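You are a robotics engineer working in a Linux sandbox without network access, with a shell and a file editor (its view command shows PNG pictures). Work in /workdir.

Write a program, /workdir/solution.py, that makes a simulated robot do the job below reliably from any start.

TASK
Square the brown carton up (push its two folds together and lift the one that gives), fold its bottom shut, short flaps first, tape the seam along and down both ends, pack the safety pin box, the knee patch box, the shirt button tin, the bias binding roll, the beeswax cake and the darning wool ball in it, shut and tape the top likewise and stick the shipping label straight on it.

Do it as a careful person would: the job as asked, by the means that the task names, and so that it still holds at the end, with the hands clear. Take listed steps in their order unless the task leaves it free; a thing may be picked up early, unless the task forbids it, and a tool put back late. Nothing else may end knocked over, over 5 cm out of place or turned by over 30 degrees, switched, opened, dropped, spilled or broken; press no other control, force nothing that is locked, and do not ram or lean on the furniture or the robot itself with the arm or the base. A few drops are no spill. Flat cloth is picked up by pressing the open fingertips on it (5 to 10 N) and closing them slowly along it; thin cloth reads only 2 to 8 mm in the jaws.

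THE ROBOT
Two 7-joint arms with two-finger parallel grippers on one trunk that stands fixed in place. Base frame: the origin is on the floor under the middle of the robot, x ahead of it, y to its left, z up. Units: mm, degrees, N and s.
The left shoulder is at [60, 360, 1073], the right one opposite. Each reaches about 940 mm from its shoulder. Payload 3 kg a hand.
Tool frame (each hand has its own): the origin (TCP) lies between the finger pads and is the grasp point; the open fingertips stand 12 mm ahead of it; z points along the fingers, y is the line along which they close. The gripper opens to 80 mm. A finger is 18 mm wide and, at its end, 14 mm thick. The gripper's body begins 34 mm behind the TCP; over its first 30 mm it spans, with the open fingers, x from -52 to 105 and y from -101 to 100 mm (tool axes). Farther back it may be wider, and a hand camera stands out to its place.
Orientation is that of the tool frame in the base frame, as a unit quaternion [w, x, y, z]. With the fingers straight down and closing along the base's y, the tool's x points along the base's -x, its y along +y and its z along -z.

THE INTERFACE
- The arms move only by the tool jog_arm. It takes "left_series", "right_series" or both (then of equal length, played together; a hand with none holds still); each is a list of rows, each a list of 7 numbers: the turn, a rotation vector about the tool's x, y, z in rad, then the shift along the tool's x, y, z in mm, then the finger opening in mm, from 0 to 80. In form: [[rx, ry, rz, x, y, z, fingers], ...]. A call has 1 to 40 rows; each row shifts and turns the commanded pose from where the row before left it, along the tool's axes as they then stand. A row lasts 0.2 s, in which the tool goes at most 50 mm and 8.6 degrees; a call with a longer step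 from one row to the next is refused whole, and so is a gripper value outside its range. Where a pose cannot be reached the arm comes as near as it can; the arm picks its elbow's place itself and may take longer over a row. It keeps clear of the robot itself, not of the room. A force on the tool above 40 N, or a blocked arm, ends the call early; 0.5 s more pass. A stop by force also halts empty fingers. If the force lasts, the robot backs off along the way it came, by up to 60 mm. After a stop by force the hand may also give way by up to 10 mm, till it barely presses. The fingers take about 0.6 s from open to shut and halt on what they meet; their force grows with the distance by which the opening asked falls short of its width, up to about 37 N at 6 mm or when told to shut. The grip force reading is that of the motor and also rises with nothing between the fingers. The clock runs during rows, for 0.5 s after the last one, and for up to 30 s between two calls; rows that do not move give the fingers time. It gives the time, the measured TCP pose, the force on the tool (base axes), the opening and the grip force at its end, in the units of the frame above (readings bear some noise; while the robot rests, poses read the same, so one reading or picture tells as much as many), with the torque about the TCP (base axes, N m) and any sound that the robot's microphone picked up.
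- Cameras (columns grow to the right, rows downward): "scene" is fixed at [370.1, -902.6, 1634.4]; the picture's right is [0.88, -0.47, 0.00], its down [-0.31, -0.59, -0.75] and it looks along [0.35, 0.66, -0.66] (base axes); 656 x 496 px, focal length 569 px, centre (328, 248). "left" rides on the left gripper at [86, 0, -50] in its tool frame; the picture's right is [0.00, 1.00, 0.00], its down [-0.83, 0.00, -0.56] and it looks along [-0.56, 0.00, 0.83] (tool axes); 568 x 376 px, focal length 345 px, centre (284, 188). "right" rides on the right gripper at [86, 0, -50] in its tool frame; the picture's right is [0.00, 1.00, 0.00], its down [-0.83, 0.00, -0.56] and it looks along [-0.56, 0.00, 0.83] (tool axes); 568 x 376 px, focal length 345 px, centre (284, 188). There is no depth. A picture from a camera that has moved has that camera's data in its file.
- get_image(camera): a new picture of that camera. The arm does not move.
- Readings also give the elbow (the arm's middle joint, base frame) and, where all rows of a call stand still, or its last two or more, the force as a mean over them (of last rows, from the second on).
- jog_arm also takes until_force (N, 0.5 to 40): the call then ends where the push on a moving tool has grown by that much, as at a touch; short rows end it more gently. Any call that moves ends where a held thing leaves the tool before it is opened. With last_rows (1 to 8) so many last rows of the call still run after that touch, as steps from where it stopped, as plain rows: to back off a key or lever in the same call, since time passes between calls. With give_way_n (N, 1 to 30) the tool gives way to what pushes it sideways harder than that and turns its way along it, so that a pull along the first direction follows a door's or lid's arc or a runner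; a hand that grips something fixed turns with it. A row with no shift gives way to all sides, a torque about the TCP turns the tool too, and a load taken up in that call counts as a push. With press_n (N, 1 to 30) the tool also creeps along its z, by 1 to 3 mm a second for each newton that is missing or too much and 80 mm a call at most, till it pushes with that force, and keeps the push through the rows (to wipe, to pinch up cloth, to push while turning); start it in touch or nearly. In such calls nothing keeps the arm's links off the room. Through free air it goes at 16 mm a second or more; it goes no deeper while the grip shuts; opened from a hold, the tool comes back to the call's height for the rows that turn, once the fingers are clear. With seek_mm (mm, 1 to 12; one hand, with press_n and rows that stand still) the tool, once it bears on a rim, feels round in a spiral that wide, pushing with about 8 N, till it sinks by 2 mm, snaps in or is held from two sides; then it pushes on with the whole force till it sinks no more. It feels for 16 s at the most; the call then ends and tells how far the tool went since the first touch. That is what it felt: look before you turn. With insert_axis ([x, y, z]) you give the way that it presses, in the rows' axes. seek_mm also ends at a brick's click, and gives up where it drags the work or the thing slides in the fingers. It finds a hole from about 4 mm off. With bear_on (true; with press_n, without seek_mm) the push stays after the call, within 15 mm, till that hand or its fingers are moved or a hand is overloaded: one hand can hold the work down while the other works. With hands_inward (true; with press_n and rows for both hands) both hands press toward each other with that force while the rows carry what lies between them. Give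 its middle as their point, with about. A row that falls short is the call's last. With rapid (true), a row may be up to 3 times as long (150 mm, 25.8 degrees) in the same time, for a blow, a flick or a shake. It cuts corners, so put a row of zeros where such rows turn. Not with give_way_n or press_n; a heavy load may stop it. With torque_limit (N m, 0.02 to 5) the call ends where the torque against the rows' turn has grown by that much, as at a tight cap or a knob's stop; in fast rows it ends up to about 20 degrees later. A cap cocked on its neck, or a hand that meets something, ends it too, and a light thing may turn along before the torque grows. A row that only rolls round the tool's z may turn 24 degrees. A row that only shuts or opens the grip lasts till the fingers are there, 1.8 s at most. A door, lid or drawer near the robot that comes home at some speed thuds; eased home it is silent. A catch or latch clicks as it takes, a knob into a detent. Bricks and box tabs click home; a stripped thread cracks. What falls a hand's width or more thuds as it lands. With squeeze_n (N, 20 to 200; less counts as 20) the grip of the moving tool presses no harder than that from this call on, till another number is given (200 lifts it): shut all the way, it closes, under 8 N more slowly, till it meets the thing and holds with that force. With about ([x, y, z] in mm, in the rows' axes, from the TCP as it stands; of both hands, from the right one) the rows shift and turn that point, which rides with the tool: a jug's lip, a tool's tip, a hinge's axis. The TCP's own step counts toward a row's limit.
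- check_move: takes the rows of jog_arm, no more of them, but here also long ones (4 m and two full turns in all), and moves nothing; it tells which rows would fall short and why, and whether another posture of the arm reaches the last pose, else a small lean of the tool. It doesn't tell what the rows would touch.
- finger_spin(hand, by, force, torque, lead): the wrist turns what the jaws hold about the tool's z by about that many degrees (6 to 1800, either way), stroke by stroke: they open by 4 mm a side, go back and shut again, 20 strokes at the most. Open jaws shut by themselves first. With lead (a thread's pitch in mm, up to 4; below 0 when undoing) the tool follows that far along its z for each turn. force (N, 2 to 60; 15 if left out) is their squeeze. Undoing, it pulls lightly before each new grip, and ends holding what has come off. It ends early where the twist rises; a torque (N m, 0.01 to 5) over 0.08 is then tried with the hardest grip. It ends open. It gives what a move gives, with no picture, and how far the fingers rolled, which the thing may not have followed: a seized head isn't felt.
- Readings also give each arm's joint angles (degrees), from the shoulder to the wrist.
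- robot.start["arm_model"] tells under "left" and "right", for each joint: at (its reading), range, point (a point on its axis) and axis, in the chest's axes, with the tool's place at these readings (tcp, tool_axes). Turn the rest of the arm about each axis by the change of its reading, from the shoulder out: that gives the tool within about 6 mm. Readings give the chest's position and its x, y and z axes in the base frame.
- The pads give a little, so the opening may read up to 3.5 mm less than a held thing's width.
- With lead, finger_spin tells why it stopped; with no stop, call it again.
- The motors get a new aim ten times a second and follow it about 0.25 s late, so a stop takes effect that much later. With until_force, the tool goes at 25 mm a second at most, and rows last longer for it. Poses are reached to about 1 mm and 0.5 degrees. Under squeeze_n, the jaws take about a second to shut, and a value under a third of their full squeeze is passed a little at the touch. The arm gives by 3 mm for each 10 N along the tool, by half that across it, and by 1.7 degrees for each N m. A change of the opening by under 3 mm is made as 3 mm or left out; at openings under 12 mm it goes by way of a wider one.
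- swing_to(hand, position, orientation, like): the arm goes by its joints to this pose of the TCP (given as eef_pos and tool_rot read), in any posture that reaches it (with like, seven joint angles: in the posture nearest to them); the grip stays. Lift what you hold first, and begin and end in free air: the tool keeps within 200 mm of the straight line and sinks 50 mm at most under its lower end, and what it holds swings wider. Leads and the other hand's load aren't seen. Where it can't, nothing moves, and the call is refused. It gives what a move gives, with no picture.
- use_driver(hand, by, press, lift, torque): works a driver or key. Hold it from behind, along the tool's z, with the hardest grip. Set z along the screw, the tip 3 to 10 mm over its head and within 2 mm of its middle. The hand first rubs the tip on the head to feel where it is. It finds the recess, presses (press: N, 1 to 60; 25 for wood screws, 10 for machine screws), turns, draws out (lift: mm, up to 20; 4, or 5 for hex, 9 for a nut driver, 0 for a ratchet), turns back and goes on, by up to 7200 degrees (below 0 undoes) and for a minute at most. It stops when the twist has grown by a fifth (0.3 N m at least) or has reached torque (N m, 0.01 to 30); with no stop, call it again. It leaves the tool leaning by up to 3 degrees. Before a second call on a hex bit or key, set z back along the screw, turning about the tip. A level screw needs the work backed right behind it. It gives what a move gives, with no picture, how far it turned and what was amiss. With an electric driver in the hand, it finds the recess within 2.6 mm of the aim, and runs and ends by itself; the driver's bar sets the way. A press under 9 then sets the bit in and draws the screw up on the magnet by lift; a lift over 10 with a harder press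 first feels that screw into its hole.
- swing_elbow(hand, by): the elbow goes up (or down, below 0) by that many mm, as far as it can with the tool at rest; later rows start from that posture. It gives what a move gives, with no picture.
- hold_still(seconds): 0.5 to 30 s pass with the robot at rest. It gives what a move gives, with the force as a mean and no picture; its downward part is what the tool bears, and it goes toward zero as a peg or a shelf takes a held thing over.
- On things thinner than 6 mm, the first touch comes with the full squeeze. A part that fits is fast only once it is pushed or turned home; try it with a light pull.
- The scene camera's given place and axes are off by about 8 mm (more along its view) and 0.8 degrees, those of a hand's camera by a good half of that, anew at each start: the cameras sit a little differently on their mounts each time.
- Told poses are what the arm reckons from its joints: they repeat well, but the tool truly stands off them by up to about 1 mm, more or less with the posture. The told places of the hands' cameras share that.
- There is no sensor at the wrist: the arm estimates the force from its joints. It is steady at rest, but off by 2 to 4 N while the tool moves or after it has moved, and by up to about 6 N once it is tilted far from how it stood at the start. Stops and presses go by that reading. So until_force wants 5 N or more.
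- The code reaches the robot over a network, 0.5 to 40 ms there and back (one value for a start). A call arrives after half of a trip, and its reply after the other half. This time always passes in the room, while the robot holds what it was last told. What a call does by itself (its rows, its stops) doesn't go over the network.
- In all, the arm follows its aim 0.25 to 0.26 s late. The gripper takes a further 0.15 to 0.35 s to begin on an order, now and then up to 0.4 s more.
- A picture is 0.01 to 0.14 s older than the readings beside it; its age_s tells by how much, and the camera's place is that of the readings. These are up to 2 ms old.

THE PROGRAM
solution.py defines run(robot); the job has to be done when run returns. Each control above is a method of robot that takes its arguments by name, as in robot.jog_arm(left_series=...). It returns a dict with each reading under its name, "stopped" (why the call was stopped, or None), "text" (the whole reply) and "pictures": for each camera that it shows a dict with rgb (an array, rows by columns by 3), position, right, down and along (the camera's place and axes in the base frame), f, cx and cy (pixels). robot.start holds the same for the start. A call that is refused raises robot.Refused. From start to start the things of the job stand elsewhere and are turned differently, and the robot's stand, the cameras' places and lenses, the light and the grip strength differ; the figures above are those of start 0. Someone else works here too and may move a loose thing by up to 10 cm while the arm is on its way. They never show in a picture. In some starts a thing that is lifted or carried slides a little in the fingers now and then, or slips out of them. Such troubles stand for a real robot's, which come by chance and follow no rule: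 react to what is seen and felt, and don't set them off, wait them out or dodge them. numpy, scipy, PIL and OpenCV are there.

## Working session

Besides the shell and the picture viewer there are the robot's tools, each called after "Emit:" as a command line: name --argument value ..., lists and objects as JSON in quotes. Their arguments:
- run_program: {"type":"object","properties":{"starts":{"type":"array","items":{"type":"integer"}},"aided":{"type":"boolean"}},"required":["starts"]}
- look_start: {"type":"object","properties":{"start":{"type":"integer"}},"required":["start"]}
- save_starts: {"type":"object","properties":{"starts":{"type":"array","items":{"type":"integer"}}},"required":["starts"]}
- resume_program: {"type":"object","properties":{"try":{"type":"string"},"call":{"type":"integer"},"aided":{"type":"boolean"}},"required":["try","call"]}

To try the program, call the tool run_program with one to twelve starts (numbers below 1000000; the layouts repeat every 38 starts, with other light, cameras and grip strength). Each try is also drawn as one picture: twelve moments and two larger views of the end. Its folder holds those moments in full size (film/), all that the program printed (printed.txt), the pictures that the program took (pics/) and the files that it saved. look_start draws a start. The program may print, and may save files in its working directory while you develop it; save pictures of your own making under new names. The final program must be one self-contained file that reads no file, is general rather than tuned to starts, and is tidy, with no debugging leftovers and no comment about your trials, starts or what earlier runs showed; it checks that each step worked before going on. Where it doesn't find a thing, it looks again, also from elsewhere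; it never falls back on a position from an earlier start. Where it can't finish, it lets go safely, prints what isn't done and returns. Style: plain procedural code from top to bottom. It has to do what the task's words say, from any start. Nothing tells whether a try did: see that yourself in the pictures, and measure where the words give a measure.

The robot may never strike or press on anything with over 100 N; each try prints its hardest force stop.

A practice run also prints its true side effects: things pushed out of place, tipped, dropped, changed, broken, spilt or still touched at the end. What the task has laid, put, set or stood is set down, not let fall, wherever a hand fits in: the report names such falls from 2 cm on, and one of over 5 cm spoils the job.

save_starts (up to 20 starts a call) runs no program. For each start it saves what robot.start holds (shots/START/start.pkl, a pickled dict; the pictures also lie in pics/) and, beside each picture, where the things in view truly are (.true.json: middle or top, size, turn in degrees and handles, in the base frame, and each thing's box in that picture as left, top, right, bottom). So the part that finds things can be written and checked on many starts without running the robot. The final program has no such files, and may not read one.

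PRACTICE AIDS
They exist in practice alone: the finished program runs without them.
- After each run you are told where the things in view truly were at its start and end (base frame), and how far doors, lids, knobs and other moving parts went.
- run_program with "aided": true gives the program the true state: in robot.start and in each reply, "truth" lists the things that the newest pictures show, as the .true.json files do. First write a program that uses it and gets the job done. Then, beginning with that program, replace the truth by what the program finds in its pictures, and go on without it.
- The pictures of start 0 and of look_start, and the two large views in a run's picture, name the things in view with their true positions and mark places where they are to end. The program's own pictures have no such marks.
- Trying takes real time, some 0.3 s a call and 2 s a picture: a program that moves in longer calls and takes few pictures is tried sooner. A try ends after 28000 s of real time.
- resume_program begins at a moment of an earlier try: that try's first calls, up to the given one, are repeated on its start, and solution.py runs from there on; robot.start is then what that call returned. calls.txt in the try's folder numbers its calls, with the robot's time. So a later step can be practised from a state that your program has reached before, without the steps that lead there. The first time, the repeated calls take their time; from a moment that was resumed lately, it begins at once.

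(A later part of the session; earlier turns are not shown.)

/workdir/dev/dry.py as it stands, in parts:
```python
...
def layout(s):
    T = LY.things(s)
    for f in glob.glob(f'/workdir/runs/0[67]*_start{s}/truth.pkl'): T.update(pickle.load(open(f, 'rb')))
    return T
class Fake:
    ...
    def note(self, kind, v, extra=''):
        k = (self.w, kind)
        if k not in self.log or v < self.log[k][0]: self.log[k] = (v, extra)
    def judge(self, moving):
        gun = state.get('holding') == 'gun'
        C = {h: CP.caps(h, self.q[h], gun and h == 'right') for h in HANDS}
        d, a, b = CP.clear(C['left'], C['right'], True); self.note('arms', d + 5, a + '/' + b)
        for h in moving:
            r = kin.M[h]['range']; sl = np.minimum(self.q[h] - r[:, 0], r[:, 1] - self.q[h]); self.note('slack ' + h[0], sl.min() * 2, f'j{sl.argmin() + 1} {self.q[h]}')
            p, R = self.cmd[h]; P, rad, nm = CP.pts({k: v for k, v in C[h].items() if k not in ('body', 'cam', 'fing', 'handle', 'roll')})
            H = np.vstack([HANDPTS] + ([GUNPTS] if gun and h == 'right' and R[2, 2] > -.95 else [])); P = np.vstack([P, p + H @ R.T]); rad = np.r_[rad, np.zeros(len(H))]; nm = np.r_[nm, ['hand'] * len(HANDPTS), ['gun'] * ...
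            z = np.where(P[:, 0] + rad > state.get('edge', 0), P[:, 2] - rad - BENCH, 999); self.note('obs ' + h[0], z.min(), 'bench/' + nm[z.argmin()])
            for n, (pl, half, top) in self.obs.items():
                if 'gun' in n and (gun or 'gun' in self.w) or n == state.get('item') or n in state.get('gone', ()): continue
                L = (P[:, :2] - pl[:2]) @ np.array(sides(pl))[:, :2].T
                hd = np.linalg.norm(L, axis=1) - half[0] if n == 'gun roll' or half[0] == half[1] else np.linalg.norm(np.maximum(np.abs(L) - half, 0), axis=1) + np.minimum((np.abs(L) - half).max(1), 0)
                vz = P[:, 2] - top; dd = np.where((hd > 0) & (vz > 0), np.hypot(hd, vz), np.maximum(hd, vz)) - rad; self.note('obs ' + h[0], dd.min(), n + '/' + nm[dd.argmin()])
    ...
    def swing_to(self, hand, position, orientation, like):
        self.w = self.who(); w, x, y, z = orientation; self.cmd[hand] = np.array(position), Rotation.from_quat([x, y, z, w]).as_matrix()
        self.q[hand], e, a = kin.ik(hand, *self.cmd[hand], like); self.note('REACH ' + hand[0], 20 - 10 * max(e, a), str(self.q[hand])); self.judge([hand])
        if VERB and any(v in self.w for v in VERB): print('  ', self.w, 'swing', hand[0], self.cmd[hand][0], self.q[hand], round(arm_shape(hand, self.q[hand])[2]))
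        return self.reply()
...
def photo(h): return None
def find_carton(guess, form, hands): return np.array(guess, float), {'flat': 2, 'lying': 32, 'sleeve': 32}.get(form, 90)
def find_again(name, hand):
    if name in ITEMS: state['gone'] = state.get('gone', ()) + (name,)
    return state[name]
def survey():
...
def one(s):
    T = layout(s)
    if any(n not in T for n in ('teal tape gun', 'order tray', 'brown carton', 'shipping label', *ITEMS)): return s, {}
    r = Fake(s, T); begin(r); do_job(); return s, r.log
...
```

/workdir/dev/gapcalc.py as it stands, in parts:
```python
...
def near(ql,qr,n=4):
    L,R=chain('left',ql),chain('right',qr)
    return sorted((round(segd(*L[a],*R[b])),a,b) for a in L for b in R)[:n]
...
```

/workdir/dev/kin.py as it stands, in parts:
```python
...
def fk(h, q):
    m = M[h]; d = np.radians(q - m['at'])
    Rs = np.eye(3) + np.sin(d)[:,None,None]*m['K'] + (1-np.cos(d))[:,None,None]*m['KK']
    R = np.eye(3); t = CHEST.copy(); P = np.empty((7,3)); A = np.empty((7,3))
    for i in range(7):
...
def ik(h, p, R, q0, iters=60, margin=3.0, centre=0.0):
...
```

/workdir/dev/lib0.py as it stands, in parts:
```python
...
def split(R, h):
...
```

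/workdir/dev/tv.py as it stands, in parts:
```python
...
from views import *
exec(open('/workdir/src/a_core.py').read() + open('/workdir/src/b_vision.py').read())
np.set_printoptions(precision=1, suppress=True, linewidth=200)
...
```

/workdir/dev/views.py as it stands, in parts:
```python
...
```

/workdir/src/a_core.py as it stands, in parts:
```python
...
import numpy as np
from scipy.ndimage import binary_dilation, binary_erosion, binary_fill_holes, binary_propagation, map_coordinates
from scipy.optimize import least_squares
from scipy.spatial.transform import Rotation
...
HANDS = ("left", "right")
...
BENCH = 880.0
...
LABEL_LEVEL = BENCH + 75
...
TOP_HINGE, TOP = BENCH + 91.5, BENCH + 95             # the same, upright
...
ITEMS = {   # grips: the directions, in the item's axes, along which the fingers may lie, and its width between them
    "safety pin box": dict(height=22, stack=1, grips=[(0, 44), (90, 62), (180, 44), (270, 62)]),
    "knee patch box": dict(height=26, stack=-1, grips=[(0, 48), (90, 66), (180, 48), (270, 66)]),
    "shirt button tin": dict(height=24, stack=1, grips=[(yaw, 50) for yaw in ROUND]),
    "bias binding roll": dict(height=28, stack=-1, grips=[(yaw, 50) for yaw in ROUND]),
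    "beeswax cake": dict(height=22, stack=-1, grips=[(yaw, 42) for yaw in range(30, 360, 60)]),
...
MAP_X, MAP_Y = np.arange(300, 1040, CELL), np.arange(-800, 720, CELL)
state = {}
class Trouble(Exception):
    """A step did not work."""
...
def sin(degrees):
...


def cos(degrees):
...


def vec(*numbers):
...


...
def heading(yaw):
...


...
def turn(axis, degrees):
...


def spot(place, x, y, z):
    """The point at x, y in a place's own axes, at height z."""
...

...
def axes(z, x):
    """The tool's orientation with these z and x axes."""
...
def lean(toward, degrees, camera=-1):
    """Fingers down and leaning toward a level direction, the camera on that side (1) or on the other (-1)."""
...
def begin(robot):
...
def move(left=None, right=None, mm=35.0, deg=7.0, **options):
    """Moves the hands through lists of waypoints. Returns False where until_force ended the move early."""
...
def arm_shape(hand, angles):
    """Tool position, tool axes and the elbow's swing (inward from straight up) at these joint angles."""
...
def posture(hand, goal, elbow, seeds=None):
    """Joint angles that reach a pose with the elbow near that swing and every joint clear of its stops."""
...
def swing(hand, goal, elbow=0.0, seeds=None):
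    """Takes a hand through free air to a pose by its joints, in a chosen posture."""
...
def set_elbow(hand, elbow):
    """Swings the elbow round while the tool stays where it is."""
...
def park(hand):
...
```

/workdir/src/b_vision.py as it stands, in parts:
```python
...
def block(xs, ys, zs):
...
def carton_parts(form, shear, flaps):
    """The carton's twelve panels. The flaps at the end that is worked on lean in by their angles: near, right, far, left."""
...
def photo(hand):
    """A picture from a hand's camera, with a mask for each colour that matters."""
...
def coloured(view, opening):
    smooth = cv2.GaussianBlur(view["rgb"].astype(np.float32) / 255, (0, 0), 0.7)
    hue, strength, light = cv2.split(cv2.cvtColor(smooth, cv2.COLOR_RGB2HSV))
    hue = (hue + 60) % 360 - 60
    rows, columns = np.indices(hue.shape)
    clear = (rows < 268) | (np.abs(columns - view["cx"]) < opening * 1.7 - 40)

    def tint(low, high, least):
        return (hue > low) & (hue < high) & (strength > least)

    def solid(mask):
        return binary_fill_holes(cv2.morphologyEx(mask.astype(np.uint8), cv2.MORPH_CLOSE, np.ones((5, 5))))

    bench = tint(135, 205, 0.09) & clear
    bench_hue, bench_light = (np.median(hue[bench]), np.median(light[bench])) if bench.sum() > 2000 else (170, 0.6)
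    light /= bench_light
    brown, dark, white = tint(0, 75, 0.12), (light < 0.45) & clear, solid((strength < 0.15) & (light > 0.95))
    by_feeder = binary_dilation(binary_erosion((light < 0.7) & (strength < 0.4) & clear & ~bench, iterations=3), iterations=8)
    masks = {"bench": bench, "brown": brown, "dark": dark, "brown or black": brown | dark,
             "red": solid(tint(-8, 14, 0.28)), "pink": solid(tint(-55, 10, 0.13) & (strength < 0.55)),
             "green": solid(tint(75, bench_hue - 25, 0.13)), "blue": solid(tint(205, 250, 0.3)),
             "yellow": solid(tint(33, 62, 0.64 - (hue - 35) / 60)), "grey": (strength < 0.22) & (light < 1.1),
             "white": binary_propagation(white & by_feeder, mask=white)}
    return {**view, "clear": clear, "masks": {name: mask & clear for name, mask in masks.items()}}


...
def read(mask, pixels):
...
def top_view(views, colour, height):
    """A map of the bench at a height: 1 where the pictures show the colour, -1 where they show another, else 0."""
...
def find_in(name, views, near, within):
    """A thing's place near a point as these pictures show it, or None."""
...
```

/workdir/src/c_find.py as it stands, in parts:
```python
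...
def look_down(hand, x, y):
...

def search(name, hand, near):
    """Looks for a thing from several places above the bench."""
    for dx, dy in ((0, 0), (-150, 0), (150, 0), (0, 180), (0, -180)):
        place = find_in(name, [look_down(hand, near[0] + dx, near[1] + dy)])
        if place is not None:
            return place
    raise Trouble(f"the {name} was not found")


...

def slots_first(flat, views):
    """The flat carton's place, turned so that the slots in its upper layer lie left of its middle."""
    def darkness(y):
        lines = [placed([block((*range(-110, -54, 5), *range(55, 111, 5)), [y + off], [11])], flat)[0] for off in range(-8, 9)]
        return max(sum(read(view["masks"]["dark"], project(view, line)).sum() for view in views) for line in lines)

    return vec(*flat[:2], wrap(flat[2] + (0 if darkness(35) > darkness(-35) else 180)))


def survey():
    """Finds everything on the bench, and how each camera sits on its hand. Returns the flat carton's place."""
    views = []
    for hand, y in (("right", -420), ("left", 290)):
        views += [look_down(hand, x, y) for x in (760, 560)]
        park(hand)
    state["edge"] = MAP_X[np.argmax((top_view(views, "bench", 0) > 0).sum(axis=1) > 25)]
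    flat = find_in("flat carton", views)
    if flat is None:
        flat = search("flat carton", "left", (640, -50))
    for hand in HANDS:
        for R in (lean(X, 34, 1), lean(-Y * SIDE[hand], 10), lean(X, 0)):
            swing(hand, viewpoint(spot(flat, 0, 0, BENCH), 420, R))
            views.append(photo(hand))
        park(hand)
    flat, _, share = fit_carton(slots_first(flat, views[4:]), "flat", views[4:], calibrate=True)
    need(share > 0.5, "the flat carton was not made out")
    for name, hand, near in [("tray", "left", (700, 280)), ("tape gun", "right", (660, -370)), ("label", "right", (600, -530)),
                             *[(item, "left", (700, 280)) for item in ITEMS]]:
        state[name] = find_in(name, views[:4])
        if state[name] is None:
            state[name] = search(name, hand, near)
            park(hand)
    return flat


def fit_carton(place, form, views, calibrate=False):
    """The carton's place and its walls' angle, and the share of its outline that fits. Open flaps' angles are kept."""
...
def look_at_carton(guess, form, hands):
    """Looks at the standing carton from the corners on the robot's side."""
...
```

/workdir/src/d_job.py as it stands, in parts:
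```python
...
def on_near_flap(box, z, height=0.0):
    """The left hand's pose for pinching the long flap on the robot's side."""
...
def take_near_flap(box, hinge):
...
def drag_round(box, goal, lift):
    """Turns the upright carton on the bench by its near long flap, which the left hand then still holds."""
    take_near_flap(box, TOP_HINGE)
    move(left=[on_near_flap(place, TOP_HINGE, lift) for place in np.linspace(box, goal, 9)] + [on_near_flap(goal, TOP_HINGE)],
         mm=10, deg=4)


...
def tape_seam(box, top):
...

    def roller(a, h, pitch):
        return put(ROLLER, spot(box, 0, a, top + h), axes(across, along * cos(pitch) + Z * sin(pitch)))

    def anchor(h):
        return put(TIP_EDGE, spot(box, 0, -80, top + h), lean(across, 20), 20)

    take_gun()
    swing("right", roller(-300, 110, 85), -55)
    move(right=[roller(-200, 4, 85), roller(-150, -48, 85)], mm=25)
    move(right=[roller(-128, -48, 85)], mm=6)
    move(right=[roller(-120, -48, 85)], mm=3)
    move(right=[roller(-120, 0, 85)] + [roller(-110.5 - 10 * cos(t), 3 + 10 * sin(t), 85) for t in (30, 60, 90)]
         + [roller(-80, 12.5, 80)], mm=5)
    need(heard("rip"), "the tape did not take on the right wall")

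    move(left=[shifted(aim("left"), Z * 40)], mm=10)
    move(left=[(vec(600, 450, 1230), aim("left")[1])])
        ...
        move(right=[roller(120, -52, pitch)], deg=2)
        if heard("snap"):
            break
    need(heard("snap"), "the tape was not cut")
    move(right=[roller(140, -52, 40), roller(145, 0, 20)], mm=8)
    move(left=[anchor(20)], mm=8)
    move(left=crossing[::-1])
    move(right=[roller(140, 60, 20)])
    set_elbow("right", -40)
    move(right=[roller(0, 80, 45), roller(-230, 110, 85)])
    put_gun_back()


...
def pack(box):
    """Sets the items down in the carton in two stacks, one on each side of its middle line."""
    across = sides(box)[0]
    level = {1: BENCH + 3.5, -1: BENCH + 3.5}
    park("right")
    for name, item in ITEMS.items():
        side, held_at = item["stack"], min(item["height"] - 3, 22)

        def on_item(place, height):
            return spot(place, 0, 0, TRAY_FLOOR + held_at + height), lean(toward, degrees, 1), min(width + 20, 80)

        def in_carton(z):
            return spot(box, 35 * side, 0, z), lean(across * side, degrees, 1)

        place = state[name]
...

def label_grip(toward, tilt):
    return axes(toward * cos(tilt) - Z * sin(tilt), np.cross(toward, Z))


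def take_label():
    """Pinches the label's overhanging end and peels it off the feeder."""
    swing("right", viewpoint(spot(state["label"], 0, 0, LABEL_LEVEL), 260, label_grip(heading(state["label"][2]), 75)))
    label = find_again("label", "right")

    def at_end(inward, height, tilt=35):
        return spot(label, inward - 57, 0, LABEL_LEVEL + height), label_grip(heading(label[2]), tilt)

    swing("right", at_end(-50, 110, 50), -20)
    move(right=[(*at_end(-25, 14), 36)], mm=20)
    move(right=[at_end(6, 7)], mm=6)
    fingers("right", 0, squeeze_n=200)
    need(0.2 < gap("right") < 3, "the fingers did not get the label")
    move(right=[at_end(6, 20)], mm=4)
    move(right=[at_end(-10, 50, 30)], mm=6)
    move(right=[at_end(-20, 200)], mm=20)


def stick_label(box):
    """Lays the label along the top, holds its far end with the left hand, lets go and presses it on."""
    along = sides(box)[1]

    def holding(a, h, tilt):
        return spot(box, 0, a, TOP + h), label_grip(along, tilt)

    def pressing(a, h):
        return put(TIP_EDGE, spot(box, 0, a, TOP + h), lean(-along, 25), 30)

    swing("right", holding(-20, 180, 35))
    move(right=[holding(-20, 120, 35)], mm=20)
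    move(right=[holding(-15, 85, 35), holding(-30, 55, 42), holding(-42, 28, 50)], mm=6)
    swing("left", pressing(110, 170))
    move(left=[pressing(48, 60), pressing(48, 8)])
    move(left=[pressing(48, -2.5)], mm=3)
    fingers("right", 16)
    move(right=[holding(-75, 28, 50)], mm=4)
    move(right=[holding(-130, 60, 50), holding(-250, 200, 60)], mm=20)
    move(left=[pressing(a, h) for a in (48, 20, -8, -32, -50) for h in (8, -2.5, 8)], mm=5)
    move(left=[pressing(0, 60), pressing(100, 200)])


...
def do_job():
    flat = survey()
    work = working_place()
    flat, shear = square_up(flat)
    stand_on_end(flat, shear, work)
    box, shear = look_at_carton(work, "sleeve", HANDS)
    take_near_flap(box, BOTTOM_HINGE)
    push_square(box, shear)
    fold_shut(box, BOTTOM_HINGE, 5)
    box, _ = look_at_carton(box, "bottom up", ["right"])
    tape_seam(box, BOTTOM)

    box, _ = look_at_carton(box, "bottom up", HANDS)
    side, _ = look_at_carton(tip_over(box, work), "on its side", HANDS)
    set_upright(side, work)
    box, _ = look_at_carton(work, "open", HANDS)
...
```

```bash
cd /workdir && export OMP_NUM_THREADS=1 && python3 - <<'EOF'
p='src/b_vision.py'; s=open(p).read()
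s=s.replace("(light < 0.7) & (strength < 0.4) & clear & ~bench","(light < 0.72) & (strength < 0.28) & clear")
s=s.replace('solid(tint(75, bench_hue - 25, 0.13))','solid(binary_opening(tint(75, bench_hue - 25, 0.13), np.ones((3, 3))))')
open(p,'w').write(s)
p='src/a_core.py'; s=open(p).read()
s=s.replace("from scipy.ndimage import binary_dilation, binary_erosion, binary_fill_holes, binary_propagation, map_coordinates\n","from scipy import ndimage\n")
open(p,'w').write(s)
p='src/b_vision.py'; s=open(p).read()
import re
s=re.sub(r'(?<![\w.])(binary_\w+|map_coordinates)\(',r'ndimage.\1(',s)
s=s.replace('''    by_feeder = ndimage.binary_dilation(ndimage.binary_erosion((light < 0.72) & (strength < 0.28) & clear, iterations=3), iterations=8)
''','''    feeder = ndimage.binary_erosion((light < 0.72) & (strength < 0.28) & clear, iterations=3)
''').replace("white & by_feeder","white & ndimage.binary_dilation(feeder, iterations=8)")
open(p,'w').write(s)

p='src/c_find.py'; s=open(p).read()
a=s.index('def search'); b=s.index('def slots_first')
s=s[:a]+'''def search(name, hand, near, within):
    """Looks for a thing from several places above the bench."""
    for dx, dy in ((0, 0), (-120, 0), (120, 0), (0, 150), (0, -150)):
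        place = find_in(name, [look_down(hand, near[0] + dx, near[1] + dy)], near, within)
        if place is not None:
            return place
    raise Trouble(f"the {name} was not found")


def find_again(name, hand):
    """Looks at a thing from where the hand is, and from above if it is not seen there."""
    place = find_in(name, [photo(hand)], state[name], 125)
    state[name] = search(name, hand, state[name], 200) if place is None else place
    return state[name]


def bench_edge(views):
    """How far ahead the bench begins."""
    chart = top_view(views, "bench", 0)
    share = (chart > 0).sum(axis=1) / np.maximum((chart != 0).sum(axis=1), 60)
    return MAP_X[np.convolve(share, np.repeat((1, -1), 10), "same")[MAP_X < 660].argmax()]


'''+s[b:]
a=s.index('    state["edge"] = MAP_X'); b=s.index('    for hand in HANDS:\n        for R in')
s=s[:a]+'''
    def locate(name, hand, near, within):
        state[name] = find_in(name, views[:4], near, within)
        if state[name] is None:
            state[name] = search(name, hand, near, within)
            park(hand)
        return state[name]

    flat = locate("flat carton", "left", (640, -50), 350)
'''+s[b:]
a=s.index('    for name, hand, near in [("tray"'); b=s.index('    return flat\n\n\ndef fit_carton')
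s=s[:a]+'''    state["edge"] = bench_edge(views)
    locate("tape gun", "right", (660, -370), 300)
    locate("label", "right", (600, -530), 300)
    tray = locate("tray", "left", (700, 280), 350)
    for name in ITEMS:
        locate(name, "left", tray, 170)
'''+s[b:]
open(p,'w').write(s)
EOF
python3 dev/tv.py '06[56]_*' 2>&1 | grep "label\|knee\|pin" | cut -c1-170; sed -n 38,75p src/c_find.py; sed -n 60,85p src/b_vision.py
```

```text
_start9 flat [-1.6 -0.1 -0.2] 1.8 0.98 0.7s | label far None
safety pin box far       14 [ 0.  -0.2  0.1] [0.8 0.9 0.6] [1.3 1.9 1.6] 1.00/0.32 1.00/0.36 1.00/1.00 1.00/1.00 second 1.0
knee patch box far       14 [ 0.2 -0.2 -0. ] [0.9 1.  0.4] [2.  2.1 0.9] 1.00/1.00 1.00/1.00 1.00/1.00 1.00/1.00 second 1.0
label far                13 [ 0.3 -0.1 -0.1] [0.6 0.6 0.4] [1.5 1.6 0.9] -0.09/0.00 0.90/0.90 0.92/0.92 0.95/0.95 second 1.0
safety pin box near      12 [ 0.4 -0.2  0.1] [0.3 1.  0.4] [1.2 2.4 0.9] 0.96/0.36 0.97/0.41 0.97/0.43 0.97/0.48 second 0.97
knee patch box near      12 [ 0.6 -0.2  0.1] [0.5 1.1 0.4] [1.5 2.6 0.7] 1.00/0.25 1.00/0.26 1.00/0.27 1.00/0.29 second 1.0
label near               12 [ 0.1 -0.3  0.2] [0.6 0.5 0.3] [1.3 1.  0.8] 0.98/0.40 0.98/0.43 0.99/0.44 1.00/0.42 second 1.0

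    return vec(*flat[:2], wrap(flat[2] + (0 if darkness(35) > darkness(-35) else 180)))


def survey():
    """Finds everything on the bench, and how each camera sits on its hand. Returns the flat carton's place."""
    views = []
    for hand, y in (("right", -420), ("left", 290)):
        views += [look_down(hand, x, y) for x in (760, 560)]
        park(hand)

    def locate(name, hand, near, within):
        state[name] = find_in(name, views[:4], near, within)
        if state[name] is None:
            state[name] = search(name, hand, near, within)
            park(hand)
        return state[name]

    flat = locate("flat carton", "left", (640, -50), 350)
    for hand in HANDS:
        for R in (lean(X, 34, 1), lean(-Y * SIDE[hand], 10), lean(X, 0)):
            swing(hand, viewpoint(spot(flat, 0, 0, BENCH), 420, R))
            views.append(photo(hand))
        park(hand)
    flat, _, share = fit_carton(slots_first(flat, views[4:]), "flat", views[4:], calibrate=True)
    need(share > 0.5, "the flat carton was not made out")
    state["edge"] = bench_edge(views)
    locate("tape gun", "right", (660, -370), 300)
    locate("label", "right", (600, -530), 300)
    tray = locate("tray", "left", (700, 280), 350)
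    for name in ITEMS:
        locate(name, "left", tray, 170)
    return flat


def fit_carton(place, form, views, calibrate=False):
    """The carton's place and its walls' angle, and the share of its outline that fits. Open flaps' angles are kept."""
    shear, give = {"flat": (2, 0.5), "lying": (32, 12), "sleeve": (32, 12)}.get(form, (90, 2))

def photo(hand):
    """A picture from a hand's camera, with a mask for each colour that matters."""
    view = {key: np.asarray(value) for key, value in state["robot"].get_image(camera=hand)["pictures"][hand].items()}
    return coloured({**view, "hand": hand}, gap(hand))


def coloured(view, opening):
    smooth = cv2.GaussianBlur(view["rgb"].astype(np.float32) / 255, (0, 0), 0.7)
    hue, strength, light = cv2.split(cv2.cvtColor(smooth, cv2.COLOR_RGB2HSV))
    hue = (hue + 60) % 360 - 60
    rows, columns = np.indices(hue.shape)
    clear = (rows < 268) | (np.abs(columns - view["cx"]) < opening * 1.7 - 40)

    def tint(low, high, least):
        return (hue > low) & (hue < high) & (strength > least)

    def solid(mask):
        return ndimage.binary_fill_holes(cv2.morphologyEx(mask.astype(np.uint8), cv2.MORPH_CLOSE, np.ones((5, 5))))

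    bench = tint(135, 205, 0.09) & clear
    bench_hue, bench_light = (np.median(hue[bench]), np.median(light[bench])) if bench.sum() > 2000 else (170, 0.6)
    light /= bench_light
    brown, dark, white = tint(0, 75, 0.12), (light < 0.45) & clear, solid((strength < 0.15) & (light > 0.95))
    feeder = ndimage.binary_erosion((light < 0.72) & (strength < 0.28) & clear, iterations=3)
    masks = {"bench": bench, "brown": brown, "dark": dark, "brown or black": brown | dark,
```

```bash
cd /workdir && export OMP_NUM_THREADS=1 && cat > dev/elb.py <<'EOF'
import sys; sys.argv=['x']; sys.path.insert(0,'/workdir/dev')
exec(open('/workdir/dev/dry.py').read().split("if __name__")[0])
VERB=[]
r=Fake(8,layout(8)); begin(r)
L=[]
for s in range(38):
    T=layout(s); t=T.get('shipping label'); g=T.get('teal tape gun'); y=T.get('order tray'); c=T.get('brown carton')
    print(s, *[(f"{t['centre'][0]:.0f},{t['centre'][1]:.0f},{t['yaw']:.0f}" if t else None) for t in (t,g,c,y)], end=' | ' if s%2==0 else '\n')
def scan(hand, goal):
    for e in (-80,-60,-40,-20,0):
        out=[]
        for t in (-110,0,110):
          for roll in (-130,):
            q=posture(hand,goal,e,[vec(-20,30,0,130,t,40,roll+t*-0.5)]); p,R,ee=arm_shape(hand,q)
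            out.append(f"{ee:.0f} {q} {'MISS' if np.linalg.norm(p-goal[0])>2 else ''}")
        print('  ',e,*out)
for label in (vec(669,-505,1),vec(450,-520,10),vec(480,-560,-20)):
    print(label)
    scan('right',(spot(label,-51,0,LABEL_LEVEL+7),label_grip(heading(label[2]),35)))
EOF
python3 dev/elb.py
```

```text
0 648,-592,-83 708,-441,0 670,-89,-70 743,187,0 | 1 610,-585,-111 651,-435,2 646,-92,-75 811,204,20
2 484,-510,-90 560,-370,0 535,-10,-90 565,292,-17 | 3 722,-508,-102 751,-334,-5 714,76,-80 789,375,-161
4 621,-604,-68 651,-427,-3 672,-91,-97 748,275,-88 | 5 574,-632,-103 685,-481,1 625,-128,-106 709,195,132
6 691,-504,-88 708,-341,-2 658,21,-81 759,289,172 | 7 634,-510,-90 710,-369,0 685,-10,-90 819,301,10
8 669,-505,-89 729,-338,7 655,56,-54 784,367,-31 | 9 506,-598,-120 546,-435,-3 550,-35,30 615,294,6
10 559,-489,-72 610,-319,0 603,37,-98 623,304,166 | 11 604,-435,-89 701,-276,-1 731,75,-90 700,401,9
12 589,-507,-67 611,-323,4 548,-1,-82 677,329,-45 | 13 582,-505,-111 615,-339,8 554,33,-63 706,332,-147
14 484,-460,-90 None 535,40,-90 555,285,0 | 15 567,-488,-97 596,-318,-4 578,26,-72 624,360,-100
16 585,-606,-65 None 604,-55,-28 662,287,-22 | 17 687,-560,-73 None 690,-13,-60 740,288,-168
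18 577,-530,-103 647,-373,5 595,-21,-54 None | 19 541,-574,-93 None 625,-80,-104 769,235,19
20 584,-560,-90 None 635,-60,-90 None | 21 634,-610,-90 None 685,-110,-90 None
22 510,-637,-111 621,-479,4 None 697,212,-142 | 23 488,-450,-84 629,-293,-3 605,81,-79 None
24 670,-535,-91 None 680,0,-74 724,332,154 | 25 542,-578,-92 None None 680,226,174
26 None 710,-419,0 703,-57,-80 None | 27 634,-560,-90 None 685,-60,-90 None
28 625,-626,-78 None 708,-118,-69 None | 29 600,-431,-111 715,-270,-1 645,76,-78 None
30 485,-593,-92 623,-423,-4 589,-96,-88 615,259,3 | 31 584,-610,-90 None 635,-110,-90 717,180,-93
32 534,-460,-90 None 585,40,-90 601,394,-15 | 33 462,-503,-103 566,-326,-9 None 597,383,11
34 641,-643,-74 774,-470,1 707,-126,-100 746,138,2 | 35 543,-463,-87 None 650,2,-89 595,349,91
36 484,-460,-90 None 535,40,-90 None | 37 684,-560,-90 None 735,-60,-90 None
[ 669. -505.    1.]
   -80 -28 [ -85.   30.   68.  146.    0.  -23. -125.] MISS 43 [  68.   43.  -84.  138.  131.   46. -199.]  43 [  68.   43.  -84.  138.  131.   46. -199.] 
   -60 -28 [ -85.   30.   68.  146.    0.  -23. -125.] MISS 43 [  68.   44.  -84.  138.  131.   46. -199.]  43 [  68.   44.  -84.  138.  131.   46. -199.] 
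   -40 -28 [ -85.   30.   68.  146.    0.  -23. -124.] MISS 43 [  68.   44.  -84.  138.  131.   46. -199.]  43 [  68.   44.  -84.  138.  131.   46. -199.] 
   -20 -28 [ -85.   30.   68.  146.    0.  -23. -124.] MISS 43 [  68.   44.  -84.  138.  131.   46. -199.]  43 [  68.   44.  -84.  138.  131.   46. -199.] 
   0 -28 [ -85.   30.   67.  146.   -0.  -23. -124.] MISS 43 [  68.   44.  -84.  138.  131.   46. -199.]  43 [  68.   44.  -84.  138.  131.   46. -199.] 
[ 450. -520.   10.]
   -80 -61 [  29.  -60. -102.  164. -106.    3.  -75.]  -28 [  22.  -34.  -55.  164.   67.   10. -199.] MISS -28 [  22.  -34.  -55.  164.   67.   10. -199.] MISS
   -60 -60 [  30.  -59. -102.  164. -106.    3.  -75.]  -28 [  22.  -34.  -55.  164.   67.   10. -199.] MISS -28 [  22.  -34.  -55.  164.   67.   10. -199.] MISS
   -40 -50 [  36.  -50.  -97.  154. -143.   -7.  -27.]  -28 [  22.  -34.  -55.  164.   67.   10. -199.] MISS -28 [  22.  -34.  -55.  164.   67.   10. -199.] MISS
   -20 -50 [  36.  -50.  -96.  153. -147.   -7.  -22.]  -28 [  22.  -34.  -55.  164.   67.   10. -199.] MISS -28 [  22.  -34.  -55.  164.   67.   10. -199.] MISS
   0 -50 [  36.  -50.  -96.  153. -148.   -7.  -21.]  -28 [  22.  -34.  -55.  164.   67.   10. -199.] MISS -28 [  22.  -34.  -55.  164.   67.   10. -199.] MISS
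[ 480. -560.  -20.]
   -80 -64 [  34.  -64.  -87.  164. -143.   33.   -8.]  42 [ -84.  -44.   73.  164.  141.   35. -199.] MISS 42 [ -84.  -44.   73.  164.  141.   35. -199.] MISS
   -60 -60 [  34.  -60.  -86.  163. -144.   31.   -5.]  42 [ -84.  -44.   73.  164.  141.   35. -199.] MISS 42 [ -84.  -44.   73.  164.  141.   35. -199.] MISS
   -40 -40 [  32.  -42.  -76.  160. -154.   21.   22.]  42 [ -84.  -44.   73.  164.  141.   35. -199.] MISS 42 [ -84.  -44.   73.  164.  141.   35. -199.] MISS
   -20 -40 [  32.  -41.  -76.  160. -154.   21.   22.]  42 [ -84.  -44.   73.  164.  141.   35. -199.] MISS 42 [ -84.  -44.   73.  164.  141.   35. -199.] MISS
   0 -40 [  32.  -41.  -76.  160. -154.   21.   22.]  42 [ -84.  -44.   73.  164.  141.   35. -199.] MISS 42 [ -84.  -44.   73.  164.  141.   35. -199.] MISS
```

```bash
cd /workdir && export OMP_NUM_THREADS=1 && cat > dev/elb.py <<'EOF'
import sys; sys.argv=['x']; sys.path.insert(0,'/workdir/dev')
exec(open('/workdir/dev/dry.py').read().split("if __name__")[0])
VERB=[]
r=Fake(8,layout(8)); begin(r)
def best(hand, goal, e):
    q=posture(hand,goal,e); p,R,ee=arm_shape(hand,q)
    return f"{ee:4.0f} {str(q):44s}{'MISS' if np.linalg.norm(p-goal[0])>2 else '    '}"
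def grip(toward,tilt,sw,cam):
    R=label_grip(toward,tilt); R=turn(toward*sin(tilt)+Z*cos(tilt),sw)@R
    return R if cam>0 else R@np.diag([-1,-1,1])
for sw in (35,50):
  for cam in (1,-1):
    print('swivel',sw,'cam',cam)
    for label in (vec(722,-508,-12),vec(462,-503,-13),vec(484,-460,0),vec(506,-598,-30),vec(559,-489,18),vec(585,-606,25)):
        print('  ',label,*[best('right',(spot(label,-51,0,LABEL_LEVEL+7),grip(heading(label[2]),38,sw,cam)),e) for e in (0,-40)])
    for t in (35,50): print('   stick',t,*[best('right',(vec(650,-80,1003),grip(Y,t,sw,cam)),e) for e in (0,-40)])
EOF
python3 dev/elb.py
```

```text
swivel 35 cam 1
   [ 722. -508.  -12.]    0 [ -19.   15.   -0.  124.   99.   41. -198.]       -42 [ -75.   54.   55.  101. -140.  -23.    6.]     
   [ 462. -503.  -13.]  -43 [  51.  -45. -110.  150. -130.  -23.  -27.]       -43 [  51.  -45. -110.  150. -130.  -23.  -27.]     
   [ 484. -460.    0.]  -27 [  26.  -31.  -60.  164.   67.   33. -199.]       -28 [  27.  -33.  -61.  164.   66.   32. -198.]     
   [ 506. -598.  -30.]   27 [-107.  -29.   69.  157.  113.   66. -199.]       -40 [  53.  -43. -113.  156.  -73.  -21.  -74.]     
   [ 559. -489.   18.]  -17 [-110.   18.   76.  139.   54.   56. -199.]       -40 [-119.   40.   85.  142.   30.   42. -183.]     
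   [ 585. -606.   25.]  -12 [ -73.   25.   30.  113.   44.   76. -199.]       -40 [-104.   45.   66.  116.   19.   64. -182.]     
   stick 35   -0 [  10.   42.    0.   76.   51.  100. -197.]       -40 [ -24.   54.   52.   79.   18.   86. -181.]     
   stick 50   -0 [  13.   41.    0.   73.   40.   99. -186.]       -40 [ -21.   53.   53.   75.    7.   89. -169.]     
swivel 35 cam -1
   [ 722. -508.  -12.]    0 [-19.  15.  -0. 124.  99.  41. -18.]              -35 [-81.  37.  70. 124.  78.  13. -17.]            
   [ 462. -503.  -13.]  -46 [  50.  -48. -108.  148. -137.  -21. -199.]       -46 [  50.  -48. -108.  148. -137.  -21. -199.]     
   [ 484. -460.    0.]   -0 [-33. -16.  -1. 162.  83.  57. -26.]              -28 [ 27. -33. -61. 164.  65.  32. -18.]            
   [ 506. -598.  -30.]   -0 [-35.  -9.  -2. 155. 106.  42. -28.]              -40 [ 43. -40. -77. 152. 102.   7. -42.]            
   [ 559. -489.   18.]    0 [-31.   5.  -5. 138.  67.  70. -26.]              -40 [-119.   40.   85.  142.   30.   42.   -3.]     
   [ 585. -606.   25.]    0 [-46.  22.  -0. 112.  54.  83. -24.]              -38 [-103.   43.   65.  116.   20.   64.   -3.]     
   stick 35   -0 [ 10.  42.   0.  76.  51. 100. -17.]              -40 [-24.  54.  52.  79.  18.  86.  -1.]            
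   stick 50   -0 [13. 41.  0. 73. 40. 99. -6.]                     -40 [-21.  53.  53.  75.   7.  89.  11.]            
swivel 50 cam 1
   [ 722. -508.  -12.]    0 [ -25.   20.   -0.  120.   89.   59. -194.]       -37 [ -83.   41.   66.  122.   60.   30. -186.]     
   [ 462. -503.  -13.]  -24 [  20.  -27.  -65.  162.   64.   49. -199.]       -40 [  28.  -42.  -75.  164.   50.   36. -190.]     
   [ 484. -460.    0.]  -21 [  33.  -22.  -73.  156.   59.   56. -199.]       -40 [  40.  -41.  -82.  158.   41.   42. -187.]     
   [ 506. -598.  -30.]  -37 [  40.  -37.  -83.  153.   72.   28. -199.]       -40 [  41.  -40.  -84.  153.   69.   25. -197.]     
   [ 559. -489.   18.]  -12 [ -79.   18.   42.  129.   50.   77. -199.]       -40 [-109.   42.   74.  131.   26.   61. -182.]     
   [ 585. -606.   25.]   -7 [ -57.   32.   12.   99.   43.   96. -199.]       -40 [ -93.   49.   58.  102.   17.   83. -181.]     
   stick 35   -0 [  10.   59.    0.   49.   50.  121. -190.]       -40 [ -10.   66.   45.   51.   18.  112. -178.]     
   stick 50   -0 [  12.   60.    0.   42.   42.  123. -179.]       -40 [  -6.   66.   44.   45.   10.  116. -167.]     
swivel 50 cam -1
   [ 722. -508.  -12.]    0 [-25.  20.  -0. 120.  89.  59. -14.]              -38 [-84.  42.  67. 122.  59.  30.  -5.]            
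   [ 462. -503.  -13.]   -0 [-44. -11.  -2. 160.  78.  69. -26.]              -40 [ 28. -41. -75. 163.  50.  36. -10.]            
   [ 484. -460.    0.]   -1 [-35.  -6.  -5. 154.  71.  73. -26.]              -40 [ 40. -40. -82. 158.  42.  43.  -7.]            
   [ 506. -598.  -30.]   -1 [-35.  -4. -11. 152.  92.  60. -24.]              -40 [ 41. -40. -83. 153.  69.  25. -18.]            
   [ 559. -489.   18.]    0 [-38.  14.  -1. 128.  58.  85. -24.]              -40 [-109.   42.   74.  131.   27.   61.   -2.]     
   [ 585. -606.   25.]    0 [-46.  32.  -0.  99.  47. 100. -22.]              -39 [-92.  49.  57. 102.  18.  84.  -2.]            
   stick 35   -0 [ 10.  59.   0.  48.  50. 121. -10.]              -40 [-10.  65.  45.  51.  18. 112.   2.]            
   stick 50   -0 [ 12.  60.   0.  42.  42. 123.   1.]              -40 [ -6.  66.  44.  45.  10. 116.  13.]            
```

```bash
cd /workdir && export OMP_NUM_THREADS=1 && python3 - <<'EOF'
p='src/d_job.py'; s=open(p).read()
s=s.replace('swing("right", roller(-300, 110, 85), -55)\n    move(right=[roller(-200, 4, 85), roller(-150, -48, 85)], mm=25)','swing("right", roller(-230, 60, 80))\n    move(right=[roller(-180, 0, 85), roller(-150, -48, 85)], mm=25)')
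s=s.replace('''    set_elbow("right", -40)
    move(right=[roller(0, 80, 45), roller(-230, 110, 85)])''','''    set_elbow("right", 0)
    move(right=[roller(0, 70, 45), roller(-230, 70, 70)])''')
s=s.replace('''    take_near_flap(box, TOP_HINGE)
    move(left=[on_near_flap(place''','''    park("right")
    take_near_flap(box, TOP_HINGE)
    move(left=[on_near_flap(place''')
s=s.replace('''    box, shear = look_at_carton(work, "sleeve", HANDS)
''','''    box, shear = look_at_carton(work, "sleeve", HANDS)
    park("right")
''')
s=s.replace('''def label_grip(toward, tilt):
    return axes(toward * cos(tilt) - Z * sin(tilt), np.cross(toward, Z))
''','''def label_grip(toward, tilt):
    """The pads dip by tilt along the label, and the fingers come in at a slant from its right."""
    return axes(toward * cos(tilt) - Z * sin(tilt), np.cross(Z, toward)) @ turn(Y, 40)
''')
s=s.replace('''label_grip(heading(state["label"][2]), 75)))''','''lean(heading(state["label"][2]), 20, 1)))''')
s=s.replace('swing("right", at_end(-50, 110, 50), -20)','swing("right", at_end(-30, 130, 50))').replace("tilt=35):","tilt=38):").replace("at_end(-20, 200)","at_end(0, 200, 45)")
s=s.replace("holding(-30, 55, 42), holding(-42, 28, 50)]","holding(-30, 58, 45), holding(-42, 34, 58)]").replace("holding(-75, 28, 50)","holding(-75, 34, 58)").replace("holding(-130, 60, 50)","holding(-130, 60, 58)")
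open(p,'w').write(s)

p='dev/dry.py'; s=open(p).read()
s=s.replace('''        self.q[hand], e, a = kin.ik(hand, *self.cmd[hand], like); self.note(''','''        q0 = self.q[hand]; q1, e, a = kin.ik(hand, *self.cmd[hand], like); goal = self.cmd[hand]; w0 = self.w; self.w = 'SW ' + w0
        for k in np.linspace(0, 1, 9)[1:-1]:
            self.q[hand] = q0 + (q1 - q0) * k; self.cmd[hand] = kin.fk(hand, self.q[hand])[:2]; self.judge([hand], True)
        self.q[hand] = q1; self.cmd[hand] = goal; self.w = w0; self.note(''')
s=s.replace("def judge(self, moving):","def judge(self, moving, carton=False):")
s=s.replace("            for n, (pl, half, top) in self.obs.items():","""            P = np.vstack([P, p + block([0], (-50, 50), [12]) @ R.T]) if carton else P; rad = np.r_[rad, np.zeros(len(P) - len(rad))]; nm = np.r_[nm, ['tip'] * (len(P) - len(nm))]
            for n, (pl, half, top) in {**self.obs, **(state.get('cbox', {}) if carton else {})}.items():""")
s=s.replace("def find_carton(guess, form, hands): return","""def find_carton(guess, form, hands):
    C = carton_parts(form, {'flat': 2, 'lying': 32, 'sleeve': 32}.get(form, 90), state['flaps'] if form == 'open' else [88 * (form in ('shut', 'bottom up'))] * 4).reshape(-1, 3); lo, hi = C.min(0), C.max(0)
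    state['cbox'] = {'CARTON': (vec(*spot(guess, *(lo + hi)[:2] / 2, 0)[:2], guess[2]), (hi - lo)[:2] / 2, BENCH + hi[2])}
    return""")
s=s.replace("    if any(n not in T for n in ('teal tape gun', 'order tray', 'brown carton', 'shipping label', *ITEMS)): return s, {}","    if any(n not in T for n in ('teal tape gun', 'order tray', 'brown carton', 'shipping label', *ITEMS)): print('skip', s); return s, {}")
open(p,'w').write(s)
EOF
python3 - <<'EOF'
exec(open('/workdir/src/a_core.py').read())
t=X;tilt=35
print((axes(t * cos(tilt) - Z * sin(tilt), np.cross(Z, t)) @ turn(Y, 40)).round(2))
EOF
time python3 dev/dry.py "range(14)" 10 | cut -c1-150
```

```text
[[-0.53  0.57  0.63]
 [ 0.77  0.    0.64]
 [ 0.37  0.82 -0.44]]
stand_on_end:119@482      slack r       6 j1 [ 161.  -21. -108.  132. -105.   56.   36.]  1: [11]
stand_on_end:120@482      slack r       2 j1 [ 163.  -31. -113.  127. -112.   60.   33.]  2: [11, 1]
pinch:108@482             slack r       2 j1 [ 163.  -31. -113.  127. -112.   60.   33.]  2: [11, 1]
stand_on_end:122@482      REACH r    -142 [163. -58. -85.  65. -58. 108. -33.]  1: [11]
stand_on_end:122@482      slack r       2 j1 [ 163.  -50. -100.   61.  -47.  105.  -45.]  3: [3, 11, 10]
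stand_on_end:124@482      slack r       6 j1 [161. -57. -92.  74. -53. 100. -33.]  1: [11]
stand_on_end:125@482      slack r       8 j1 [160. -58. -92.  76. -54.  98. -33.]  1: [11]
stand_on_end:126@482      REACH r     -25 [163. -52. -89.  66. -55. 105. -35.]  1: [11]
stand_on_end:126@482      slack r       2 j1 [163. -52. -89.  66. -55. 105. -35.]  4: [11, 3, 10, 12]
fold_shut:215@487         REACH l    -448 [  29.   35.    5.   54.   -2.   96. -156.]  1: [5]
fold_shut:216@487         REACH l   -1107 [  38.   75.    3.    7.   -1.  113. -151.]  1: [5]
fold_shut:216@487         slack l       2 j4 [  34.   68.    3.    7.   -1.  113. -155.]  1: [5]
fold_shut:222@487         REACH l   -2299 [  41.   76.    8.   11.   -9.  129. -152.]  4: [5, 3, 1, 0]
fold_shut:222@487         arms         -1 body/fing  1: [3]
fold_shut:222@487         slack l       2 j4 [  36.   69.    3.    7.   -1.  114. -150.]  3: [1, 3, 5]
fold_shut:223@487         REACH l   -3249 [ 41.  85.  19.   7.  -8. 124. -89.]  4: [5, 1, 3, 0]
fold_shut:223@487         slack l       2 j4 [  33.   64.    5.    7.   -1.  115. -141.]  3: [0, 1, 3]
fold_shut:224@487         REACH l    -675 [ 34.  69. -75.   7.  90. 110. -61.]  2: [0, 1]
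fold_shut:224@487         slack l       2 j4 [ 30.  67. -31.   7.  47. 102. -62.]  2: [0, 1]
fold_shut:227@487         REACH l    -632 [ 34.  71. -90.   7.  90. 117. -65.]  2: [0, 1]
fold_shut:227@487         slack l       2 j4 [ 34.  69. -91.   7.  90. 118. -65.]  2: [0, 1]
take_gun:316@489          obs r         3 label feeder/hand  14: [0, 1, 2, 3, 4]
take_gun:317@489          obs r         3 label feeder/hand  14: [0, 1, 2, 3, 4]
tape_seam:347@489         arms         -9 wrist/body  14: [11, 10, 12, 8, 13]
tape_seam:351@489         REACH l    -611 [ 34.  70. -90.   7.  90. 117. -65.]  2: [0, 1]
tape_seam:351@489         arms         -3 wrist/body  13: [11, 10, 12, 8, 13]
tape_seam:351@489         slack l       2 j4 [ 34.  70. -90.   7.  90. 117. -65.]  2: [0, 1]
tape_seam:352@489         REACH l    -938 [ 12.  58. -92.   7.  90. 135. -88.]  2: [0, 1]
tape_seam:352@489         slack l       2 j4 [ 32.  66. -91.   7.  90. 121. -67.]  2: [0, 1]
SW tape_seam:358@489      obs r       -26 CARTON/gun  14: [5, 1, 0, 4, 2]
tape_seam:362@489         arms        -39 elbow/fore0  11: [5, 1, 0, 4, 2]
tape_seam:363@489         arms        -43 elbow/fore0  11: [5, 1, 0, 4, 2]
tape_seam:365@489         arms        -54 elbow/fore0  13: [5, 1, 0, 4, 2]
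tape_seam:366@489         arms        -42 elbow/fore0  11: [5, 1, 0, 4, 2]
tape_seam:369@489         arms        -28 elbow/fore0  4: [5, 1, 0, 4]
tape_seam:373@489         arms        -45 elbow/fore0  11: [5, 1, 0, 4, 2]
tape_seam:374@489         arms        -44 elbow/fore0  11: [5, 1, 0, 4, 2]
tape_seam:375@489         arms        -37 elbow/fore0  4: [5, 1, 0, 4]
put_gun_back:326@489      obs r         3 label feeder/hand  14: [0, 1, 2, 3, 4]
put_gun_back:327@489      obs r         3 label feeder/hand  14: [0, 1, 2, 3, 4]
tip_over:285@492          obs r         3 gun roll/hand  2: [8, 3]
set_upright:296@493       slack r       2 j1 [ 163.  -35. -105.  135. -137.   93.   43.]  1: [11]
set_upright:297@493       slack r       2 j1 [ 163.  -36. -106.  134. -139.   92.   42.]  2: [11, 3]
pinch:108@493             slack r       2 j1 [ 163.  -40. -109.  128. -144.   88.   39.]  2: [11, 3]
set_upright:299@493       REACH r   -3981 [ 163.  -98.  -26.   65. -141.  136.  -15.]  2: [11, 3]
set_upright:299@493       slack r       2 j1 [163. -73. -84.  66. -83.  96. -34.]  2: [3, 11]
set_upright:301@493       REACH r   -3702 [ 163.  -98.  -30.   63. -134.  141.  -12.]  2: [11, 3]
set_upright:301@493       slack r       2 j1 [ 163.  -95.  -58.   48. -105.  117.  -30.]  2: [3, 11]
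set_upright:302@493       REACH r   -3656 [ 163.  -19. -143.   76.  -11.   53.  -41.]  2: [11, 3]
set_upright:302@493       slack r       2 j1 [ 163.  -44. -127.   59.  -35.   71.  -41.]  2: [3, 11]
set_upright:303@493       REACH r   -1598 [ 163.  -54. -106.   58.  -50.   87.  -32.]  2: [11, 3]
set_upright:303@493       slack r       2 j1 [163. -64. -92.  57. -68.  93. -38.]  2: [3, 11]
look_at_carton:-1@502     arms          7 body/fing  14: [0, 1, 2, 3, 4]
pack:412@506              REACH l     -56 [   3.   59.    5.   30.    0.   69. -191.]  2: [7, 1]
pack:415@506              slack l       2 j7 [  72.    7.  -72.  123.   21.   34. -208.]  4: [6, 10, 11, 9]
pack:416@506              slack l       2 j7 [  16.    3.   -0.  150.   23.    5. -208.]  6: [2, 6, 9, 10, 13]
pack:416@506              obs l         7 darning wool ball/hand  4: [3, 10, 13, 6]
pack:417@506              slack l       2 j7 [   4.    5.   12.  150.   23.    2. -208.]  5: [2, 6, 9, 13, 10]
pack:417@506              obs l         7 darning wool ball/hand  4: [3, 10, 13, 6]
pack:419@506              REACH l     -84 [   4.   67.    5.   14.   -0.   76. -191.]  2: [7, 1]
pack:419@506              slack l       2 j7 [ 100.   -4.  -98.  140.   10.   18. -208.]  7: [9, 10, 11, 6, 12]
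raise_long_flaps:253@509  REACH l      -2 [ -3.  58.  38.  29.   3. 105. -98.]  1: [3]
fold_shut:216@517         REACH l    -100 [  37.   56.    3.   41.   -0.   87. -151.]  1: [5]
fold_shut:222@517         REACH l    -944 [  38.   76.    3.    7.   -1.  111. -151.]  2: [5, 1]
fold_shut:223@517         REACH l   -1155 [  36.   76.   16.    7.   -5.  110. -110.]  2: [5, 1]
fold_shut:223@517         slack l       2 j4 [ 30.  69.   9.   7.   8. 101. -83.]  2: [1, 5]
fold_shut:224@517         REACH l    -690 [ 36.  75. -74.   7.  90. 104. -64.]  2: [1, 5]
fold_shut:224@517         slack l       2 j4 [ 34.  74. -61.   7.  78.  98. -66.]  2: [1, 5]
fold_shut:227@517         REACH l    -634 [ 36.  78. -89.   7.  90. 110. -67.]  2: [1, 5]
fold_shut:227@517         slack l       2 j4 [ 36.  75. -90.   7.  90. 112. -67.]  2: [1, 5]
take_gun:316@519          obs r         3 label feeder/hand  14: [0, 1, 2, 3, 4]
take_gun:317@519          obs r         3 label feeder/hand  14: [0, 1, 2, 3, 4]
tape_seam:347@519         arms        -14 wrist/body  14: [11, 10, 12, 8, 13]
tape_seam:351@519         REACH l    -620 [ 36.  77. -90.   7.  90. 111. -67.]  2: [1, 5]
tape_seam:351@519         arms         -8 wrist/body  14: [11, 10, 12, 2, 6]
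tape_seam:351@519         slack l       2 j4 [ 36.  77. -90.   7.  90. 111. -67.]  2: [1, 5]
tape_seam:352@519         REACH l   -1008 [ 13.  60. -92.   7.  90. 133. -90.]  2: [1, 5]
tape_seam:352@519         slack l       2 j4 [ 34.  73. -90.   7.  90. 116. -69.]  2: [1, 5]
SW tape_seam:358@519      obs r       -29 CARTON/gun  14: [5, 1, 2, 6, 7]
tape_seam:362@519         arms        -44 elbow/fore0  8: [5, 1, 0, 4, 2]
tape_seam:363@519         arms        -50 elbow/fore0  11: [5, 1, 0, 4, 2]
tape_seam:365@519         arms        -63 elbow/fore0  13: [5, 1, 0, 4, 2]
tape_seam:366@519         arms        -50 elbow/fore0  11: [5, 1, 0, 4, 2]
tape_seam:369@519         arms        -36 elbow/fore0  3: [5, 1, 0]
tape_seam:373@519         arms        -53 elbow/fore0  11: [5, 1, 0, 4, 2]
tape_seam:374@519         arms        -51 elbow/fore0  11: [5, 1, 0, 4, 2]
tape_seam:375@519         arms        -38 elbow/fore0  3: [5, 1, 0]
put_gun_back:326@519      obs r         3 label feeder/hand  14: [0, 1, 2, 3, 4]
put_gun_back:327@519      obs r         3 label feeder/hand  14: [0, 1, 2, 3, 4]
stick_label:471@524       REACH r     -70 [-15.  58.  49.  27.  -0. 136.  17.]  1: [3]
posture:-338@506          REACH posture   -99   2: [1, 7]
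posture:-338@509          REACH posture   -99   1: [3]
real	2m9.466s
user	3m43.022s
sys	0m0.284s
```

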